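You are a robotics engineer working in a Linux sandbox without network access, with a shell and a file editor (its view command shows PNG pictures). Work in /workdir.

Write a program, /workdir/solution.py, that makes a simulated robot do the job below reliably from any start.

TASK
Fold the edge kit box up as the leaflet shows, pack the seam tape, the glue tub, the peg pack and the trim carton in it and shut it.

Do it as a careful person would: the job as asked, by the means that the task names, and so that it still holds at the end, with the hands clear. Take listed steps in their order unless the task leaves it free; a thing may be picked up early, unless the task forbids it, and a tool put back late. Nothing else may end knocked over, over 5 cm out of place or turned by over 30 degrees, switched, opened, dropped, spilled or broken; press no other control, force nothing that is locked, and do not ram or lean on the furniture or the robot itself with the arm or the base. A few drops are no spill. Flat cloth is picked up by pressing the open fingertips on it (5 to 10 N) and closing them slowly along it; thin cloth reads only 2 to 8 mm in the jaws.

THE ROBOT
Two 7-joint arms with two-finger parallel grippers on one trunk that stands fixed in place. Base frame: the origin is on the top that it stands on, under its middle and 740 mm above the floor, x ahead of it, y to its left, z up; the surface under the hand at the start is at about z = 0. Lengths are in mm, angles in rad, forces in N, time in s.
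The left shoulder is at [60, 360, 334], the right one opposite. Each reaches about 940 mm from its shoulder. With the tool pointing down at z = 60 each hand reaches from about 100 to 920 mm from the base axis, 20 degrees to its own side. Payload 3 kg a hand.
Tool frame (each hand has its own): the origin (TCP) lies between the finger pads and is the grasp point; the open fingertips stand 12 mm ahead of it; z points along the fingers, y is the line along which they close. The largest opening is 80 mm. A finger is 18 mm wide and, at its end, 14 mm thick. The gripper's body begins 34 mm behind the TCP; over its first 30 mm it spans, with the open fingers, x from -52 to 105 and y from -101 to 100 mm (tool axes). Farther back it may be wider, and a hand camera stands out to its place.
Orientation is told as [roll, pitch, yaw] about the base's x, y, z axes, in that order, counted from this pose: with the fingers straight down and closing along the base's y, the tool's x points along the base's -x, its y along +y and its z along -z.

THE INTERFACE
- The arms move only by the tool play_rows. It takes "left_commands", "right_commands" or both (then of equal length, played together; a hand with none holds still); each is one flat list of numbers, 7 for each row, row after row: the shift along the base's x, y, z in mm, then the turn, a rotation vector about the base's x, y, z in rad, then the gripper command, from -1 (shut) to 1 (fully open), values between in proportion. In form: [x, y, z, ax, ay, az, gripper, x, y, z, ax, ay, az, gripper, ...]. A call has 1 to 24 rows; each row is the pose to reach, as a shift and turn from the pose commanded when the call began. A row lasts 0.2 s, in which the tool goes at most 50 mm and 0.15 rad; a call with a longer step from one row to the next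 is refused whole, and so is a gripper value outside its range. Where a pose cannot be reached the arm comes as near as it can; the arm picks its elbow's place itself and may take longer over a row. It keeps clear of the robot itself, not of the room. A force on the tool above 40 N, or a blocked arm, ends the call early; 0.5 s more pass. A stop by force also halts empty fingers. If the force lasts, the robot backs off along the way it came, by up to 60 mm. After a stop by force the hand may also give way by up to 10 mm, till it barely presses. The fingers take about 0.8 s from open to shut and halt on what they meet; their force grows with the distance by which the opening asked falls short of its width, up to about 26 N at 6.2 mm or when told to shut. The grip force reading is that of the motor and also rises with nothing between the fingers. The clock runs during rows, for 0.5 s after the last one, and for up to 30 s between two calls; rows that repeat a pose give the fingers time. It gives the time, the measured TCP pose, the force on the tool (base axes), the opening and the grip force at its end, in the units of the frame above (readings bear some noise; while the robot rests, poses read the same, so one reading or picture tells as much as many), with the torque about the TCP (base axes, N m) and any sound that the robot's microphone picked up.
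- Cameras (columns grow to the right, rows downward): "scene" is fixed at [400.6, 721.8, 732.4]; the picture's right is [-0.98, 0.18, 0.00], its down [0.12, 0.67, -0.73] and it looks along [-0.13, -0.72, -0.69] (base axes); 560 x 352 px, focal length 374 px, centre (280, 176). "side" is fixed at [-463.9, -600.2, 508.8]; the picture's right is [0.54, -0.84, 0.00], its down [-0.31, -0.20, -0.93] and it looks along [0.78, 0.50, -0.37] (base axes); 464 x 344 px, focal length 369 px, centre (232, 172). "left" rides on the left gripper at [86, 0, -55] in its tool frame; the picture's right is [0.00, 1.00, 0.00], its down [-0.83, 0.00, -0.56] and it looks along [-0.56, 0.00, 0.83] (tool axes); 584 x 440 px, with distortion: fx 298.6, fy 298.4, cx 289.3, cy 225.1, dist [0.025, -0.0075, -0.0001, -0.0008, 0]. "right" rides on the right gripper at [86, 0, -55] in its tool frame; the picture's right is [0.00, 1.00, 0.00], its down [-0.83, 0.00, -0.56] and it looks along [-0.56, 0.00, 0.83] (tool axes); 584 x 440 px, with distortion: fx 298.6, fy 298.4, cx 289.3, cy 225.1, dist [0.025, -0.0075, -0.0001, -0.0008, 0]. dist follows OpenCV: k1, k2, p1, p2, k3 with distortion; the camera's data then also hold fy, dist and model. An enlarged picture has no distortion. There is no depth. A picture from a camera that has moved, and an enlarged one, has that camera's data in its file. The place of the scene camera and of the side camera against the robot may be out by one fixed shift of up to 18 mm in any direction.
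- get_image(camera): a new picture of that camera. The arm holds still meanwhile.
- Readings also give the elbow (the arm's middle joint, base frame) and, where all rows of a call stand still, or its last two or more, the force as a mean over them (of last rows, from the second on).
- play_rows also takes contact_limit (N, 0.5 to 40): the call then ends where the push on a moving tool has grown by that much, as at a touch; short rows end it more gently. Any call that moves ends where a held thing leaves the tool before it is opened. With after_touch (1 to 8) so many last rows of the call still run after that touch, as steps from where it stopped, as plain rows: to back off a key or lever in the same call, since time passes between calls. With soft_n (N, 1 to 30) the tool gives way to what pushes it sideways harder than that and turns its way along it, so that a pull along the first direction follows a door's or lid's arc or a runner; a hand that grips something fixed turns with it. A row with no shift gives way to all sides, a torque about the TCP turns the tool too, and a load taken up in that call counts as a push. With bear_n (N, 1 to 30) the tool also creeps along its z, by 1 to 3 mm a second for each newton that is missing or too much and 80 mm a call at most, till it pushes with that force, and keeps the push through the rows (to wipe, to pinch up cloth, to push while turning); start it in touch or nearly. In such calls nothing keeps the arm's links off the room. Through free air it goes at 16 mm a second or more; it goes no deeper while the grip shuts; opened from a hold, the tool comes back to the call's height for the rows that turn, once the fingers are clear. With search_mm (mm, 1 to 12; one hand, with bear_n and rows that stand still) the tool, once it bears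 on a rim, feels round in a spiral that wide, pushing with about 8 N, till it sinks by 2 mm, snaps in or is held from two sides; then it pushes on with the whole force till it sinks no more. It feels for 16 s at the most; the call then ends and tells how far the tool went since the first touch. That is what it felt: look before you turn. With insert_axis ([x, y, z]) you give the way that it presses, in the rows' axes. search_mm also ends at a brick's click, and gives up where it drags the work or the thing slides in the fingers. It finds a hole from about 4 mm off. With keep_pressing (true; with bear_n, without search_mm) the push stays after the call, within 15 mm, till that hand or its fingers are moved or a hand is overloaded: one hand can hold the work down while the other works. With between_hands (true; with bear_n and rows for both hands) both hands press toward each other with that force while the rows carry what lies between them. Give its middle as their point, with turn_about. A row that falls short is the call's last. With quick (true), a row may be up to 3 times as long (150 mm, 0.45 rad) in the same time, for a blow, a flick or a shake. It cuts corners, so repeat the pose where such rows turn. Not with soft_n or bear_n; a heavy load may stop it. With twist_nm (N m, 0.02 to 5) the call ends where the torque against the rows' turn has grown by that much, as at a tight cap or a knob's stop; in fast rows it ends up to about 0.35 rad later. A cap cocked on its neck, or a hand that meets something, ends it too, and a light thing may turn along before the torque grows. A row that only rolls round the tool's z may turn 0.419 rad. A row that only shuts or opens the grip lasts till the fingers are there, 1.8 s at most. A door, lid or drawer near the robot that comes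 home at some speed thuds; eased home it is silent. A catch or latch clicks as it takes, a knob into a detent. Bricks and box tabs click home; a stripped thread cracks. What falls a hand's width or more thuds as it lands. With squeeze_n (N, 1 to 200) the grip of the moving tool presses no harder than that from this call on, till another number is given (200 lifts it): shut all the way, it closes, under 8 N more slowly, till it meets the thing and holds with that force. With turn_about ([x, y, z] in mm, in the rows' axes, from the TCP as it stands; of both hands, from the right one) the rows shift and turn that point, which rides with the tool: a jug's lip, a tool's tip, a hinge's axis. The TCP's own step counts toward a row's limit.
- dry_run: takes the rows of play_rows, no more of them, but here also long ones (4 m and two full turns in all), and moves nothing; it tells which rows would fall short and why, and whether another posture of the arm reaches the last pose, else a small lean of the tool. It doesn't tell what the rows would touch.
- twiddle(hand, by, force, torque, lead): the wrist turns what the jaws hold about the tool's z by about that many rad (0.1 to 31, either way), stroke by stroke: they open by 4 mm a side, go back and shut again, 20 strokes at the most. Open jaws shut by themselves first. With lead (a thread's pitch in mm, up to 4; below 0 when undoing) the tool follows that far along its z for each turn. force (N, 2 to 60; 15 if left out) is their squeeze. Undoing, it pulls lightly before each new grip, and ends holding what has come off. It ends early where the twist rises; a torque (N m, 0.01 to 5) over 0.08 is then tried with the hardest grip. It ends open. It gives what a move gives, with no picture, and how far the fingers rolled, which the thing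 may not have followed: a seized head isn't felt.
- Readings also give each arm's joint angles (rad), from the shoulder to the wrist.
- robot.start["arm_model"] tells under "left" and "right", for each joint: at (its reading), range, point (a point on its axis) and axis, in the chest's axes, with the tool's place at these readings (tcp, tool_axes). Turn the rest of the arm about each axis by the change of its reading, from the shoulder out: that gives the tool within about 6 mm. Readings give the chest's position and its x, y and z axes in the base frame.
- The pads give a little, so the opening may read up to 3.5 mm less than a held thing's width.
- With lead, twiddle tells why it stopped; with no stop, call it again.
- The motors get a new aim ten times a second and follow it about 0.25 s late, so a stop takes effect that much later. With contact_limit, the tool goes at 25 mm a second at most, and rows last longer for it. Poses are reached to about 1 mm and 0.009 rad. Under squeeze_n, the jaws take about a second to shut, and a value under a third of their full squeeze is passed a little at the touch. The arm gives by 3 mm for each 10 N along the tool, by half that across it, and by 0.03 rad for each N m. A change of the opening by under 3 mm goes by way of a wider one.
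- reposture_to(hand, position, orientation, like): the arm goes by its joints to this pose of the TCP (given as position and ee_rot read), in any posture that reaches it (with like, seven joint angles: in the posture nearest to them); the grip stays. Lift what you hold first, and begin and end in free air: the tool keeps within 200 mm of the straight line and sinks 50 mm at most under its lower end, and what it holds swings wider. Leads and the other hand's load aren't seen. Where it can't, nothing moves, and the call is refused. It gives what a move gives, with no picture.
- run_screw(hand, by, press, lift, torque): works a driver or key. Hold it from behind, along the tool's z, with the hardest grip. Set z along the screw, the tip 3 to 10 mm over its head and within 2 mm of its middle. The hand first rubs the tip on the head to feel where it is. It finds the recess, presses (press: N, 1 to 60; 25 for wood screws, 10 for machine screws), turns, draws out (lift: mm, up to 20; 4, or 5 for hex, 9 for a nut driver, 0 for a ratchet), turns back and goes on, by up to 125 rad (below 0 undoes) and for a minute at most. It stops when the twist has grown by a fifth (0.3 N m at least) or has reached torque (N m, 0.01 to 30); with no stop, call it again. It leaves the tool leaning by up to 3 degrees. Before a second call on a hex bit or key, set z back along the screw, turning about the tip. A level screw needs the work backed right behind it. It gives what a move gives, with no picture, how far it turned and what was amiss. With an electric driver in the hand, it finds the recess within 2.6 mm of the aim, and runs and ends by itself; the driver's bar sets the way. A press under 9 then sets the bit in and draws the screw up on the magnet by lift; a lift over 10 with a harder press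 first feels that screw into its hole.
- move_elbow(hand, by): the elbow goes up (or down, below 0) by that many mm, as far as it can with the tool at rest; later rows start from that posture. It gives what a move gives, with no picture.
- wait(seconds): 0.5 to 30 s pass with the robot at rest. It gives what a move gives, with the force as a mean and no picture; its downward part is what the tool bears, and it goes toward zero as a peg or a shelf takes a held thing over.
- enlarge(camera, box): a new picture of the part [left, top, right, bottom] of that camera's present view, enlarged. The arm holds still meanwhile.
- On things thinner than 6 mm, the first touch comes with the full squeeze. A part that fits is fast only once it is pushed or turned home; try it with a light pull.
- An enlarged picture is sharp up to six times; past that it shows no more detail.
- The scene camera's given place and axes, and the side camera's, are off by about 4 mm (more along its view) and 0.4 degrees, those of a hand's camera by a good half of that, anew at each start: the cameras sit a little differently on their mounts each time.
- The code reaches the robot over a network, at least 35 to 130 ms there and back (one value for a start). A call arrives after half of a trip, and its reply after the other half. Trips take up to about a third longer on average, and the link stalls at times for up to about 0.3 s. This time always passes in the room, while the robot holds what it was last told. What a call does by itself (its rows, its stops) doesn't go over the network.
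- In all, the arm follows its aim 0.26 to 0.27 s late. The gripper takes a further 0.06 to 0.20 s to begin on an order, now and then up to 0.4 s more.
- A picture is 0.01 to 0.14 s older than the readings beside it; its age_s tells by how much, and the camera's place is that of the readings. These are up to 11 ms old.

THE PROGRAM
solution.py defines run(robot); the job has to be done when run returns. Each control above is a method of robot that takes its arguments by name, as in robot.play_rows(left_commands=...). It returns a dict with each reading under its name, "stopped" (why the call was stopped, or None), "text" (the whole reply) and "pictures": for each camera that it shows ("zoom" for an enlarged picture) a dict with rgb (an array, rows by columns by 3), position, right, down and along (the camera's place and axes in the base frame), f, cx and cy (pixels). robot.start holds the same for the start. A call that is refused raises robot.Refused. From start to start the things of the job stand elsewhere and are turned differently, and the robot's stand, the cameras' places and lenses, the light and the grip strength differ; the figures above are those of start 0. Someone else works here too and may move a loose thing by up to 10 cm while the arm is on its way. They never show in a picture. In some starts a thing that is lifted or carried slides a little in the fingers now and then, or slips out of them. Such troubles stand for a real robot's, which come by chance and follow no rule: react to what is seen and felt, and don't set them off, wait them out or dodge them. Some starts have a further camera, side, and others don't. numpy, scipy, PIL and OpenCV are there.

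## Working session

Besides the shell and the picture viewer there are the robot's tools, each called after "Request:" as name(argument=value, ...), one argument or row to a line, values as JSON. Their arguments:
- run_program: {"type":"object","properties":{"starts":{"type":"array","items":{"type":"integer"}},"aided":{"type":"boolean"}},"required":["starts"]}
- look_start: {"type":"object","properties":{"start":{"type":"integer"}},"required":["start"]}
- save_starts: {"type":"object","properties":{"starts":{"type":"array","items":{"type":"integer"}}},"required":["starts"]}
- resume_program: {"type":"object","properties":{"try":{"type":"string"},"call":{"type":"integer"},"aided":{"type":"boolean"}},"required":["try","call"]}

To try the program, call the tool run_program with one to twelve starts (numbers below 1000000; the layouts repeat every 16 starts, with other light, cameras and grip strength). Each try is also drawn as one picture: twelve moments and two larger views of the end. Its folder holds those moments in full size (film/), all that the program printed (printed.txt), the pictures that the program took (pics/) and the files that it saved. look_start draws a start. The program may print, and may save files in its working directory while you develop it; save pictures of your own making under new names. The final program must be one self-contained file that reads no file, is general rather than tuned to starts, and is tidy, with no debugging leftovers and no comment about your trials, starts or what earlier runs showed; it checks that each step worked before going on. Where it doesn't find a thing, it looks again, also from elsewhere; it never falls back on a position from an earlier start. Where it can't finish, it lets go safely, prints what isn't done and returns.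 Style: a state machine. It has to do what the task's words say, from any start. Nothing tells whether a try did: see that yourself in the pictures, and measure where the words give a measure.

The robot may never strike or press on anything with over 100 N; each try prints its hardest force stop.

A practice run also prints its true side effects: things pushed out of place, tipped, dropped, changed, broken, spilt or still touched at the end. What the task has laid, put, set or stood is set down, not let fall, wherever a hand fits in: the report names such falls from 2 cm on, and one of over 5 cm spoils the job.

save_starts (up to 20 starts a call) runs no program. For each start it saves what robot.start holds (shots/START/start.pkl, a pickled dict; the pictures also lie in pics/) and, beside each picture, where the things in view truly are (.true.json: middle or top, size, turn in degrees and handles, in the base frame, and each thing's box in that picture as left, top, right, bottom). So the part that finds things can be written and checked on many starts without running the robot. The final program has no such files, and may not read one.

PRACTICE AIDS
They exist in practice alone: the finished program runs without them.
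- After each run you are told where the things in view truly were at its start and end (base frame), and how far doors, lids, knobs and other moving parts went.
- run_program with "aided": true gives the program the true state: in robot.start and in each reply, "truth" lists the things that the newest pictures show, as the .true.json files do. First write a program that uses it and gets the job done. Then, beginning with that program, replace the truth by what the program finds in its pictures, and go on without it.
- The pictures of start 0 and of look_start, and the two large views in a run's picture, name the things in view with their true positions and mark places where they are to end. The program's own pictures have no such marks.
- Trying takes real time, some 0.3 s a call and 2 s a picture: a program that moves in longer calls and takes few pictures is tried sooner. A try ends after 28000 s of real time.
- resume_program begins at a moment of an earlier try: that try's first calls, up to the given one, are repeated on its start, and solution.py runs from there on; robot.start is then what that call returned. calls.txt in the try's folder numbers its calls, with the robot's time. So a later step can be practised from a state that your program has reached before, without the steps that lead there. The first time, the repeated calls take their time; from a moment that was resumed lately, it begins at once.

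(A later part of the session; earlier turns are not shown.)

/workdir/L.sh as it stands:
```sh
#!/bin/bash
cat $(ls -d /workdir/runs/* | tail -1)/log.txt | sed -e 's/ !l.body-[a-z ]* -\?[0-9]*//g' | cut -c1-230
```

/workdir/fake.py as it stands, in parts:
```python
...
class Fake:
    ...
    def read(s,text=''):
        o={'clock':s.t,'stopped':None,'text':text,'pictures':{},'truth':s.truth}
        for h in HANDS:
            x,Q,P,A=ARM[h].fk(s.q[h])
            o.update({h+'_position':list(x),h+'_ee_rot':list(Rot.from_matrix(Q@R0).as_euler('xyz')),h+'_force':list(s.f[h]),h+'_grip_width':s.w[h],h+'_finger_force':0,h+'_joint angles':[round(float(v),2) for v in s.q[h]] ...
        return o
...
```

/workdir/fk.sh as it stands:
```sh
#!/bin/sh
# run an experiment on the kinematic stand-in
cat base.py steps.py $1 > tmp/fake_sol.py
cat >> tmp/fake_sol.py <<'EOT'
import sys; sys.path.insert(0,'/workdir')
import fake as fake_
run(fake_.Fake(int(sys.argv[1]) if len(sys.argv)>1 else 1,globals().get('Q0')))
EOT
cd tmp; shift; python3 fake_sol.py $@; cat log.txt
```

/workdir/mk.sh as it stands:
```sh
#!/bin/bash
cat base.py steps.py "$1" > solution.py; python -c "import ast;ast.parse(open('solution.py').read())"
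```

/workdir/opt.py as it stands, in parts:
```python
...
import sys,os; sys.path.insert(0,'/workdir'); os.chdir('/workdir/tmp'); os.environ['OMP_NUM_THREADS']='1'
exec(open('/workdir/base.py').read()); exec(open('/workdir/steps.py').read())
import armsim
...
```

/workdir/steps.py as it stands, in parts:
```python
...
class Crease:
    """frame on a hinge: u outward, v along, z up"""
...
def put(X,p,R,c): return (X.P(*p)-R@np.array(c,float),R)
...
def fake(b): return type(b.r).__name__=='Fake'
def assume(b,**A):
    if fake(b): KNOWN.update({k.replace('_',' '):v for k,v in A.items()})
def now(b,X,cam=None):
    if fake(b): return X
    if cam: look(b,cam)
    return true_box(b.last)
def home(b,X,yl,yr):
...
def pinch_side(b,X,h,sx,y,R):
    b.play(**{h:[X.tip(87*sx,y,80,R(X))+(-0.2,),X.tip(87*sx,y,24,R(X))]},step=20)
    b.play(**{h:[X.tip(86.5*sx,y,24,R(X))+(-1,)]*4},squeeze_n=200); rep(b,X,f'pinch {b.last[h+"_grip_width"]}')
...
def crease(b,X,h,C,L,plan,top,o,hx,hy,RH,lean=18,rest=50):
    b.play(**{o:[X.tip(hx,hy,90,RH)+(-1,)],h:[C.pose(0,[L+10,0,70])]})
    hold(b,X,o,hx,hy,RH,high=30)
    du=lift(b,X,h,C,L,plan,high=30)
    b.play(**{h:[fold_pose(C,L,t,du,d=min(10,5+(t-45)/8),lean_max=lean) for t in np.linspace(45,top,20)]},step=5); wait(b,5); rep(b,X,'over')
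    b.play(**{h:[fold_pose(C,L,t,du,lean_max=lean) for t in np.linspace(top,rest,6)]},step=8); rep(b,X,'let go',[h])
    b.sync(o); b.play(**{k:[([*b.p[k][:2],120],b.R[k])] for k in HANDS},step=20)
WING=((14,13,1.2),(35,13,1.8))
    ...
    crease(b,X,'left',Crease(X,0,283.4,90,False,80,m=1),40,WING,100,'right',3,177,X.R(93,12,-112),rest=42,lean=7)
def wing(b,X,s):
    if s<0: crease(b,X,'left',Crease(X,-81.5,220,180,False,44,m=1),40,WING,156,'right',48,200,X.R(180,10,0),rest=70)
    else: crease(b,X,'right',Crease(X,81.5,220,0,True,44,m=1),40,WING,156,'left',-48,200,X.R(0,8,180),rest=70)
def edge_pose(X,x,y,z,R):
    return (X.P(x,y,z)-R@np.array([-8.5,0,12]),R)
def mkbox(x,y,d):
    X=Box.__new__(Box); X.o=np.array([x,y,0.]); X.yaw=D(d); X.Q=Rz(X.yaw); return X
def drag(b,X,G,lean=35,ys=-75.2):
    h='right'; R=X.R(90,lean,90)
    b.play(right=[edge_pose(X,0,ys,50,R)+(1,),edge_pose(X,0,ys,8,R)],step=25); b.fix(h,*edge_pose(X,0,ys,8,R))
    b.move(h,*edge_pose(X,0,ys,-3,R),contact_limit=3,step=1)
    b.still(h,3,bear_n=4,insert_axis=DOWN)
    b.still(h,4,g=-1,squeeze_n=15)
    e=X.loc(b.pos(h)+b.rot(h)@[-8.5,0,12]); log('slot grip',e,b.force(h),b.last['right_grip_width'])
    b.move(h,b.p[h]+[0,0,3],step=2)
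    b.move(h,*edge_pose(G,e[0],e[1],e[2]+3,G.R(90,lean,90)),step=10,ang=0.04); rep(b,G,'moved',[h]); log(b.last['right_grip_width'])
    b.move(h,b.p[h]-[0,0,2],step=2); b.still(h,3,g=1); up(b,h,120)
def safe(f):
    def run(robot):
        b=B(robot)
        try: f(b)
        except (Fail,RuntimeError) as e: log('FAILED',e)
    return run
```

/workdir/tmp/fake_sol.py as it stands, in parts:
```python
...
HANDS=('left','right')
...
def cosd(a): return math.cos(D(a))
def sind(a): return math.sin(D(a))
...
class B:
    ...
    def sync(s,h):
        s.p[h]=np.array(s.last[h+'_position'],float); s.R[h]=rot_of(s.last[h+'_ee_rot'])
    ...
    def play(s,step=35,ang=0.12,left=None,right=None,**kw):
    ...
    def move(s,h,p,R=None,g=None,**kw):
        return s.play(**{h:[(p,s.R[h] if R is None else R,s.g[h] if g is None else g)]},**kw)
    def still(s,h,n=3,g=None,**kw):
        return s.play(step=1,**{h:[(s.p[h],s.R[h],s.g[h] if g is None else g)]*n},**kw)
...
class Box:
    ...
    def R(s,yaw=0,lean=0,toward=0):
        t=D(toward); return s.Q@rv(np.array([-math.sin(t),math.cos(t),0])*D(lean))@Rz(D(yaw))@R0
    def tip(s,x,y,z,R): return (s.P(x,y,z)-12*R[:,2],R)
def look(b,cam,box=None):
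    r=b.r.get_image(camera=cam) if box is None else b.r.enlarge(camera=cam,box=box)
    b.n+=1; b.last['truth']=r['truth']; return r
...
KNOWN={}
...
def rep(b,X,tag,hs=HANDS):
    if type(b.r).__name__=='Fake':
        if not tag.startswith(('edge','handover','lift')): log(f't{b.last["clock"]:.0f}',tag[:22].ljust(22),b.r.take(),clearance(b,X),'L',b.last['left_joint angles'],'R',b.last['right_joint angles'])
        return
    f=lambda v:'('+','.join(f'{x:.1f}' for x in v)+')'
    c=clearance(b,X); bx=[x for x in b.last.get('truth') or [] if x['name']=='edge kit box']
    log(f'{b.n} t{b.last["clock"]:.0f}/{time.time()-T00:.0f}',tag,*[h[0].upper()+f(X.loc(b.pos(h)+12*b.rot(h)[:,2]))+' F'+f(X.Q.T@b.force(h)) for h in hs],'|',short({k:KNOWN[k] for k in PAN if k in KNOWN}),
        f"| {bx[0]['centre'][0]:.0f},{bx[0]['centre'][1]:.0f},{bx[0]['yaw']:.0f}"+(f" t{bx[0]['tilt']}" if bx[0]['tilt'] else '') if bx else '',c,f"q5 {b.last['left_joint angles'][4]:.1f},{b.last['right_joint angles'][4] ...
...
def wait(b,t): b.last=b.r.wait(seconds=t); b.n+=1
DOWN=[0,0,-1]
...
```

```bash
cd /workdir; ./L.sh | cut -c1-230; cat tmp/o1.txt tmp/o2.txt
```

```text
   posture left [0.717, -0.623, -0.002, 2.887, 0.003, 0.878, -0.857] 1.3 [-0.2  0.2 -0.2]
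   posture right [0.641, -0.426, -0.106, 2.735, -0.061, 0.833, -1.443] 1.3 [-0.4  0.2  0.2]
3 t285/22 home L(78.0,149.7,237.9) F(-0.7,0.1,0.2) R(8.5,-172.7,238.2) F(-0.4,-0.7,0.4) | RS=89 LS=89 RFE=90 LFE=90 FW=89 WT=90 IW=89 | 296,-19,26  q5 0.0,-0.1 el 838
6 t292/33 pinch 2.8 L(78.3,149.5,237.9) F(-0.0,0.4,-0.0) R(87.5,-46.1,24.0) F(-0.3,0.1,0.4) | RS=90 LS=89 RFE=90 LFE=90 FW=89 WT=90 IW=89 | 297,-19,26  q5 0.0,0.8 el 701
7 t297/46 carried L(-21.3,344.8,237.9) F(-0.2,0.2,0.2) R(86.7,-45.2,23.9) F(-0.3,-0.2,-0.4) | RS=90 LS=89 RFE=90 LFE=90 FW=89 WT=90 IW=89 | 285,-196,-6  q5 0.0,1.6 el 775
11 t308/74 ear L(-33.5,50.4,27.6) F(1.6,0.1,0.2) R(86.0,-44.9,23.8) F(-1.5,0.2,0.7) | RS=90 LS=89 LBE=156 RFE=90 LFE=90 FW=89 WT=90 IW=89 | 284,-196,-6  q5 0.1,1.6 el 478
13 t315/88 back L(-21.0,103.0,28.5) F(-0.9,0.6,0.7) R(86.2,-45.0,23.8) F(-0.4,-0.1,0.7) | RS=90 LS=89 LBE=91 RFE=90 LFE=90 FW=89 WT=90 IW=89 | 285,-196,-6  q5 0.1,1.6 el 496
16 t324/113 ear L(34.7,50.6,27.1) F(-0.6,0.4,-0.7) R(86.6,-44.8,23.8) F(-0.3,-0.0,0.7) | RS=90 LS=89 RBE=159 LBE=91 RFE=90 LFE=90 FW=89 WT=90 IW=89 | 285,-195,-6  q5 -0.0,1.6 el 501
18 t332/127 back L(22.1,104.1,27.7) F(0.4,-0.2,-0.6) R(86.3,-45.0,23.8) F(-0.7,0.2,0.6) | RS=90 LS=89 RBE=93 LBE=91 RFE=90 LFE=90 FW=89 WT=90 IW=89 | 285,-196,-6  q5 -0.0,1.6 el 509
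   posture right [0.646, -0.665, 0.003, 2.887, 0.0, 0.918, -0.822] 1.5 [ 0.  -0.2 -0.2]
23 t342/142 home L(-12.0,365.3,247.3) F(-0.0,0.1,0.0) R(22.4,27.8,247.8) F(0.9,-0.5,0.5) | RS=90 LS=89 RBE=92 LBE=91 RFE=90 LFE=90 FW=89 WT=90 IW=89 | 285,-196,-6  q5 0.1,0.0 el 856
28 t351/152 hold R(2.8,176.8,4.5) F(-3.1,-4.2,20.4) | RS=90 LS=89 RBE=92 LBE=91 RFE=90 LFE=90 FW=89 WT=90 IW=89 | 285,-195,-6  q5 -0.0,0.2 el 516
34 t359/167 edge [41.3 53.2  1.1] L(-1.3,335.5,1.3) F(1.2,7.0,1.1) | RS=90 LS=89 RBE=92 LBE=91 RFE=90 LFE=90 FW=89 WT=90 IW=89 | 285,-195,-6  q5 -0.3,0.2 el 455
36 t362/174 handover [ 40.7 -51.5   2.1] L(-0.5,334.2,3.9) F(1.4,7.1,-0.4) | RS=90 LS=89 RBE=92 LBE=91 RFE=90 LFE=90 FW=89 WT=90 IW=89 LF=5 | 285,-196,-6  q5 -0.3,0.2 el 470
37 t364/176 lift 14 [ 39.9 -51.7   6.5] L(-0.3,332.9,8.5) F(-0.1,10.8,-0.7) | RS=90 LS=89 RBE=92 LBE=91 RFE=90 LFE=90 FW=89 WT=90 IW=89 LF=12 | 285,-196,-6  q5 -0.3,0.2 el 472
38 t367/181 lift 35 [ 34.2 -51.7  21.8] L(-0.4,327.4,23.4) F(1.6,9.8,2.2) | RS=90 LS=89 RBE=92 LBE=91 RFE=90 LFE=90 FW=89 WT=90 IW=89 LF=35 | 285,-196,-6  q5 -0.3,0.2 el 483
40 t374/193 over L(0.5,285.9,30.6) F(1.5,2.8,1.3) R(3.0,176.5,4.5) F(-2.7,-6.0,24.7) | RS=90 LS=89 RBE=92 LBE=91 RFE=90 LFE=90 FW=89 WT=90 IW=89 LF=106 | 285,-196,-6  q5 -0.3,0.2 el 477
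   resync left [ 0.9 -2.8 -1.1]
41 t377/198 let go L(1.1,320.7,16.1) F(-0.2,-0.4,0.1) | RS=90 LS=89 RBE=92 LBE=91 RFE=90 LFE=90 FW=89 WT=90 IW=89 LF=61 | 285,-196,-6  q5 -0.4,0.2 el 469
   resync right [-0.5 -0.1 -9.7]
42 t379/200 end L(-0.2,320.3,108.0) F(-0.4,-0.1,-0.7) R(2.6,176.4,98.6) F(-0.1,-0.6,0.1) | RS=90 LS=89 RBE=92 LBE=91 RFE=90 LFE=90 FW=89 WT=90 IW=89 LF=61 | 285,-196,-6  q5 0.1,0.2 el 588
== box (280, -195, -6)
14 {'h': 'left', 'cam': True, 'lean': 24, 'hx': 32, 'hy': 174, 'hyaw': 40, 'hl': 21, 'ht': -130} 
     gap=37 lim=0.05 err=1 hh=16(4, 'right', 'small') pan=7(1, 'right', 'body') room=7(1, 'left') mast=11 table=18
16 {'h': 'left', 'cam': True, 'lean': 18, 'hx': 45, 'hy': 162, 'hyaw': 52, 'hl': 20, 'ht': -154} 
     gap=45 lim=0.04 err=1 hh=22(4, 'right', 'small') pan=5(1, 'right', 'cam') room=7(1, 'left') mast=7 table=22
27 {'h': 'right', 'cam': True, 'lean': 24, 'hx': 45, 'hy': 216, 'hyaw': 6, 'hl': 22, 'ht': -167} 
     gap=29 lim=0.08 err=1 hh=17(4, 'left', 'small') pan=15(1, 'left', 'body') room=7(1, 'right') mast=22 table=15
13 {'h': 'right', 'cam': True, 'lean': 24, 'hx': 45, 'hy': 235, 'hyaw': -41, 'hl': 22, 'ht': 180} 
     gap=40 lim=0.04 err=1 hh=19(4, 'right', 'cam') pan=17(1, 'left', 'body') room=7(1, 'right') mast=10 table=15
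9 {'h': 'left', 'cam': False, 'lean': 20, 'hx': 31, 'hy': 216, 'hyaw': -192, 'hl': 25, 'ht': -51} 
     gap=28 lim=0.05 err=1 hh=38 pan=5(1, 'right', 'mid') room=16(1, 'right') mast=24 table=14
25 {'h': 'left', 'cam': False, 'lean': 13, 'hx': 45, 'hy': 162, 'hyaw': -200, 'hl': 7, 'ht': 180} 
     gap=44 lim=0.05 err=1 hh=19(4, 'left', 'small') pan=7(1, 'right', 'body') room=30 mast=58 table=43
== box (295, -200, 3)
22 {'h': 'left', 'cam': True, 'lean': 24, 'hx': 45, 'hy': 192, 'hyaw': 3, 'hl': 20, 'ht': -180} 
     gap=31 lim=0.08 err=1 hh=15(4, 'right', 'small') pan=10(1, 'right', 'body') room=24(1, 'left') mast=2 table=20
6 {'h': 'left', 'cam': True, 'lean': 24, 'hx': 45, 'hy': 162, 'hyaw': 33, 'hl': 13, 'ht': 172} 
     gap=8(4, ('bulge'), ('l6')) lim=0.08 err=1 hh=15(4, 'right', 'small') pan=16(1, 'right', 'body') room=24(1, 'left') mast=86 table=34
24 {'h': 'right', 'cam': True, 'lean': 24, 'hx': 45, 'hy': 228, 'hyaw': -2, 'hl': 22, 'ht': -169} 
     gap=24(5, ('l6'), ('bulge')) lim=0.08 err=1 hh=17(4, 'left', 'small') pan=13(1, 'left', 'body') room=24(1, 'right') mast=16 table=15
7 {'h': 'right', 'cam': True, 'lean': 23, 'hx': 45, 'hy': 255, 'hyaw': 19, 'hl': 18, 'ht': -173} 
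     gap=25 lim=0.05 err=1 hh=15(4, 'left', 'small') pan=10(1, 'left', 'body') room=24(1, 'right') mast=37 table=23
-24 {'h': 'left', 'cam': False, 'lean': 20, 'hx': 26, 'hy': 195, 'hyaw': -200, 'hl': 23, 'ht': -58} 
     gap=23(3, ('l6'), ('l6')) lim=0.06 err=1 hh=39 pan=5(1, 'right', 'body') room=-1(1, 'left') mast=19 table=17
-2 {'h': 'left', 'cam': False, 'lean': 20, 'hx': 39, 'hy': 162, 'hyaw': -200, 'hl': 10, 'ht': -153} 
     gap=44 lim=0.06 err=1 hh=20(4, 'left', 'small') pan=5(1, 'right', 'body') room=-1(1, 'left') mast=19 table=28
```

```bash
cd /workdir
python3 - <<'EOF'
s=open('steps.py').read()
a=s.index('def wing('); z=s.index('def edge_pose(')
s=s[:a]+'''def wing(b,X,s):
    if s<0: crease(b,X,'left',Crease(X,-81.5,220,180,False,44,m=-1),40,WING,156,'right',45,164,X.R(160,7,180),rest=70,lean=14)
    else: crease(b,X,'left',Crease(X,81.5,220,0,True,44,m=1),40,WING,156,'right',-45,185,X.R(10,20,-170),rest=70,lean=23)
def behind(X,y,z,lean,w=40,x=0):
    """left hand, fingers side by side: their front edge at (y, z)"""
    return put(X,(x,y,z),X.R(-90,lean,90),(-8.5,0,12))+(w/40-1,)
def before(X,y,z,lean,w=40,x=0):
    return put(X,(x,y,z),X.R(90,lean,-90),(-8.5,0,12))+(w/40-1,)
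def raise_wall(b,X):
    P=lambda t:behind(X,81.5+np.interp(t,[0,8,25,40],[222,214,207,203])*cosd(t),2+np.interp(t,[0,25,40],[216,208,203])*sind(t)-np.interp(t,[50,70],[0,9]),np.interp(t,[30,70],[0,10]))
    b.play(left=[behind(X,312,70,0),behind(X,312,6,0)],step=25)
    b.play(left=[behind(X,308,2.5,0),behind(X,300,2.5,0)],step=3); rep(b,X,'flap touched',['left'])
    for ts in((3,6,10,15),(20,25,30,40),(50,60,70,80),(90,98,106)):
        b.play(left=[P(t) for t in ts],step=6 if ts[0]<10 else 12); rep(b,X,f'raise {ts[-1]}')
    wait(b,4)
    b.play(left=[P(t) for t in(95,85,75,65,55)],step=15); rep(b,X,'let go',['left'])
    b.play(left=[(b.p['left']+X.Q@[0,10,50],b.R['left'])])
def chain(al,be,s,ps=0,r=0):
    """point on the outside of the lid (s from its hinge) or of the flap (r from its hinge)"""
    u=lambda a:np.array([cosd(a),sind(a)]); a=al+be; last=a+ps if r else a
    return np.array([81.5,1.5])+49*u(al)+s*u(a)+r*u(a+ps)+1.5*u(last-90)
def swing(b,X):
    def P(t):
        if t<=105: return behind(X,81.5+203*cosd(t),1.5+203*sind(t)-12,np.interp(t,[60,100],[4,15]))
        return behind(X,*chain(90,(t-105)*1.3+20,141),np.interp(t,[105,140],[15,22]))
    b.play(left=[(P(48)[0]+[0,0,60],)+P(48)[1:],P(48)],step=25)
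    b.play(left=[P(t) for t in range(55,106,10)]+[P(112),P(118)],step=12); rep(b,X,'swing')
    b.still('right',3,g=-0.3); b.play(right=[(b.p['right']-50*b.R['right'][:,2],b.R['right']),before(X,-125,110,20)],step=20); rep(b,X,'holder off')
    for t in(128,135,142): b.play(left=[P(t)],step=8); rep(b,X,f'swing {t}',['left'])
def tuck_flap(b,X):
    F=lambda be,ps,r=22:before(X,*chain(90,be,152.9,ps,r),20)
    p=F(69,66); b.play(right=[(p[0]+X.Q@[0,-10,14],)+p[1:]],step=20); b.play(right=[p],step=4); rep(b,X,'caught')
    b.play(left=[(b.p['left']+X.Q@[0,10,20],b.R['left']),behind(X,92,90,15),behind(X,90,42,15)],step=20); b.play(left=[behind(X,83.5,42,15)],step=4); rep(b,X,'backed')
    for be,ps in((70,80),(70,92),(70,105),(74,104),(77,101)):
        b.play(right=[F(be,ps)],step=3); rep(b,X,f'flap {be} {ps}')
    b.play(right=[(b.p['right']+X.Q@[0,-8,4],b.R['right']),before(X,-80,105,20),before(X,-50,100,20)],step=20); rep(b,X,'above')
    b.move('right',*before(X,-58,56,20),step=5); rep(b,X,'pressed')
    b.still('right',8,bear_n=10,insert_axis=DOWN); rep(b,X,'pressed')
    b.sync('right'); b.play(**{h:[(b.p[h]+[0,0,80],b.R[h])] for h in HANDS},step=20); rep(b,X,'off')
'''+s[z:]
open('steps.py','w').write(s)
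EOF
cat > e.py <<'EOF'
Q0={'left':[0.43,-0.11,0.33,2.89,0.1,0.36,-1.01],'right':[0.88,0.04,0.09,2.79,0.19,0.1,-0.73]}
@safe
def run(b):
    X=now(b,mkbox(285,-195,-6)); assume(b,left_side=90,right_side=90,front_wall=90,wall_top=90,inner_wall=90,left_front_ear=90,right_front_ear=90,left_back_ear=90,right_back_ear=90,lid_flap=60)
    home(b,X,0,10); X=now(b,X,'left'); wing(b,X,1); assume(b,right_lid_wing=90)
    home(b,X,0,160); X=now(b,X,'left'); wing(b,X,-1); assume(b,left_lid_wing=90)
    home(b,X,-90,90); look(b,'right'); X=now(b,X,'left')
    RH=lambda X:X.R(90,18,-90)
    pinch_side(b,X,'right',1,-45,RH); raise_wall(b,X); assume(b,back_wall=53)
    X=mkbox(335,-70,0); b.play(left=[(X.P(0,230,270),X.R(-90))]); b.play(right=[X.tip(86.5,-45,24.5,RH(X))],step=12,ang=0.04); X=now(b,X,'left'); rep(b,X,'carried')
    if fake(b): KNOWN.clear(); swing(b,X); tuck_flap(b,X)
EOF
./fk.sh e.py | cut -c1-220; ./mk.sh e.py
```

```text
   posture left [0.65, -0.66, 0.0, 2.88, 0.0, 0.92, 0.55] 4.0 [ 0. -0. -0.]
t8 home                   gap 93 l7/l7  L [0.65, -0.66, 0.0, 2.88, 0.0, 0.92, 0.55] R [0.57, -0.67, 0.09, 2.88, 0.07, 0.92, 0.53]
t16 hold                   gap 21 bulge/l6 mast 14 right.elbow  !r.body-left back ear -1 L [0.69, 0.37, 0.04, 2.31, -0.03, 0.45, 0.65] R [1.9, 0.57, -0.82, 2.64, -0.95, -0.11, 2.08]
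t38 over                   gap 10 bulge/l6 mast 14 right.elbow  !r.body-left back ear -1 L [0.54, 0.52, 0.22, 2.25, 0.2, 0.72, 0.47] R [1.9, 0.57, -0.82, 2.64, -0.95, -0.11, 2.08]
t41 let go                 gap 10 bulge/l6 mast 14 right.elbow  !r.body-left back ear -1 L [0.69, 0.44, 0.08, 2.36, -0.0, 0.38, 0.66] R [1.9, 0.57, -0.82, 2.64, -0.95, -0.11, 2.08]
   posture right [0.65, -0.66, 0.0, 2.88, -0.0, 0.92, -2.04] 4.0 [ 0.  0. -0.]
t53 home                   gap 13 bulge/l6  L [0.63, -0.66, 0.02, 2.88, 0.01, 0.92, 0.53] R [0.65, -0.66, 0.0, 2.88, -0.0, 0.92, -2.04]
t61 hold                   gap 41 l67/bulge  L [0.83, 0.03, 0.4, 2.9, -0.06, 0.21, 1.18] R [0.81, 0.42, -0.05, 2.56, -0.72, 0.11, -1.2]
t83 over                   gap 44 l67/l7  L [1.69, 0.43, -0.7, 2.7, -1.04, -0.09, 2.0] R [0.81, 0.42, -0.05, 2.56, -0.72, 0.11, -1.2]
t86 let go                 gap 44 l67/l7  L [0.99, 0.24, 0.06, 2.81, -0.49, 0.08, 1.44] R [0.81, 0.42, -0.05, 2.56, -0.72, 0.11, -1.2]
   posture left [0.65, -0.66, 0.0, 2.88, 0.0, 0.92, -1.03] 4.0 [ 0. -0. -0.]
   posture right [0.65, -0.66, 0.0, 2.88, -0.0, 0.92, -0.82] 4.0 [ 0.  0. -0.]
t100 home                   gap 26 l67/bulge  L [0.65, -0.66, 0.0, 2.88, 0.0, 0.92, -1.03] R [0.65, -0.66, 0.0, 2.88, -0.0, 0.92, -0.82]
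t106 pinch 0.0              gap 238 bulge/bulge  L [0.65, -0.66, 0.0, 2.88, 0.0, 0.92, -1.03] R [1.08, 0.28, -0.63, 2.77, 1.67, 0.42, -2.61]
t111 flap touched           gap 237 l67/l6  L [0.75, 0.34, 0.0, 2.79, -0.07, 0.01, -0.86] R [1.08, 0.28, -0.63, 2.77, 1.67, 0.42, -2.61]
t114 raise 15               gap 220 l67/l6  L [0.74, 0.13, 0.05, 2.82, -0.03, 0.19, -0.85] R [1.08, 0.28, -0.63, 2.77, 1.67, 0.42, -2.61]
t117 raise 40               gap 178 l7/bulge  L [0.79, -0.07, 0.1, 2.75, 0.09, 0.43, -0.86] R [1.08, 0.28, -0.63, 2.77, 1.67, 0.42, -2.61]
t120 raise 80               gap 69 hand/l6  L [0.89, -0.02, 0.17, 2.51, 0.21, 0.52, -0.8] R [1.08, 0.28, -0.63, 2.77, 1.67, 0.42, -2.61]
t123 raise 106              gap -19 hand/l6  L [0.95, 0.19, 0.2, 2.26, 0.1, 0.55, -0.62] R [1.08, 0.28, -0.63, 2.77, 1.67, 0.42, -2.61]
t130 let go                 gap -5 hand/l6  L [0.83, -0.11, 0.13, 2.68, 0.18, 0.49, -0.88] R [1.08, 0.28, -0.63, 2.77, 1.67, 0.42, -2.61]
t138 carried                gap 150 hand/l6  L [0.63, -0.58, -0.0, 2.8, -0.0, 0.92, -0.94] R [1.19, 0.43, -0.51, 2.5, 1.49, 0.44, -2.26]
t146 swing                  gap -30 hand/bulge  L [0.94, 0.07, 0.07, 2.53, 0.52, 0.32, -1.04] R [1.19, 0.43, -0.51, 2.5, 1.49, 0.44, -2.26]
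t150 holder off             gap -30 hand/bulge  L [0.94, 0.07, 0.07, 2.53, 0.52, 0.32, -1.04] R [1.11, -0.24, -0.62, 3.01, 0.83, 0.23, -1.88]
t152 swing 128              gap 54 bulge/bulge  L [0.94, 0.17, 0.11, 2.47, 0.65, 0.25, -1.14] R [1.11, -0.24, -0.62, 3.01, 0.83, 0.23, -1.88]
t154 swing 135              gap 36 bulge/bulge  L [0.91, 0.25, 0.17, 2.43, 0.75, 0.2, -1.23] R [1.11, -0.24, -0.62, 3.01, 0.83, 0.23, -1.88]
t155 swing 142              gap 23 bulge/bulge  L [0.87, 0.32, 0.23, 2.39, 0.84, 0.14, -1.31] R [1.11, -0.24, -0.62, 3.01, 0.83, 0.23, -1.88]
t159 caught                 gap -9 bulge/l6  !left.small-hand -0 !right.small-hand -8 L [0.87, 0.32, 0.23, 2.39, 0.84, 0.14, -1.31] R [1.37, -0.04, -0.66, 2.87, 1.3, 0.25, -2.13]
t163 backed                 gap 2 bulge/l6  L [0.7, 0.34, 0.3, 2.58, 1.13, 0.05, -1.73] R [1.37, -0.04, -0.66, 2.87, 1.3, 0.25, -2.13]
t164 flap 70 80             gap 37 bulge/l6  L [0.7, 0.34, 0.3, 2.58, 1.13, 0.05, -1.73] R [1.39, 0.01, -0.66, 2.85, 1.38, 0.27, -2.19]
t165 flap 70 92             gap 33 bulge/l6  L [0.7, 0.34, 0.3, 2.58, 1.13, 0.05, -1.73] R [1.39, 0.02, -0.65, 2.84, 1.41, 0.27, -2.2]
t166 flap 70 105            gap 28 bulge/l6  L [0.7, 0.34, 0.3, 2.58, 1.13, 0.05, -1.73] R [1.4, 0.04, -0.65, 2.83, 1.43, 0.28, -2.21]
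t168 flap 74 104            gap 28 bulge/l6  L [0.7, 0.34, 0.3, 2.58, 1.13, 0.05, -1.73] R [1.39, 0.09, -0.64, 2.8, 1.53, 0.31, -2.29]
t169 flap 77 101            gap 29 bulge/l6  L [0.7, 0.34, 0.3, 2.58, 1.13, 0.05, -1.73] R [1.39, 0.13, -0.64, 2.79, 1.59, 0.33, -2.35]
t171 above                  gap 18 bulge/bulge  L [0.7, 0.34, 0.3, 2.58, 1.13, 0.05, -1.73] R [1.41, -0.04, -0.64, 2.85, 1.24, 0.24, -2.0]
t173 pressed                gap 17 bulge/l6  L [0.7, 0.34, 0.3, 2.58, 1.13, 0.05, -1.73] R [1.4, 0.18, -0.62, 2.76, 1.64, 0.34, -2.37]
t176 pressed                gap 19 bulge/l6  L [0.7, 0.34, 0.3, 2.58, 1.13, 0.05, -1.73] R [1.4, 0.18, -0.62, 2.76, 1.64, 0.34, -2.37]
t178 off                    gap 29 bulge/l6  L [0.85, 0.04, 0.09, 2.7, 0.68, 0.24, -1.29] R [1.18, -0.25, -0.52, 2.95, 0.7, 0.24, -1.57]
```

```bash
cd /workdir && ls && wc -l *.py
```

```text
L.sh
armsim.py
base.py
e.py
e1.py
fake.py
fk.sh
kin.py
lib_img.py
mk.sh
opt.py
pics
plan.py
runs
shots
solution.py
start0
steps.py
tmp
   28 armsim.py
  186 base.py
   11 e.py
   17 e1.py
   51 fake.py
   39 kin.py
   39 lib_img.py
   83 opt.py
   37 plan.py
  388 solution.py
  191 steps.py
 1070 total
```

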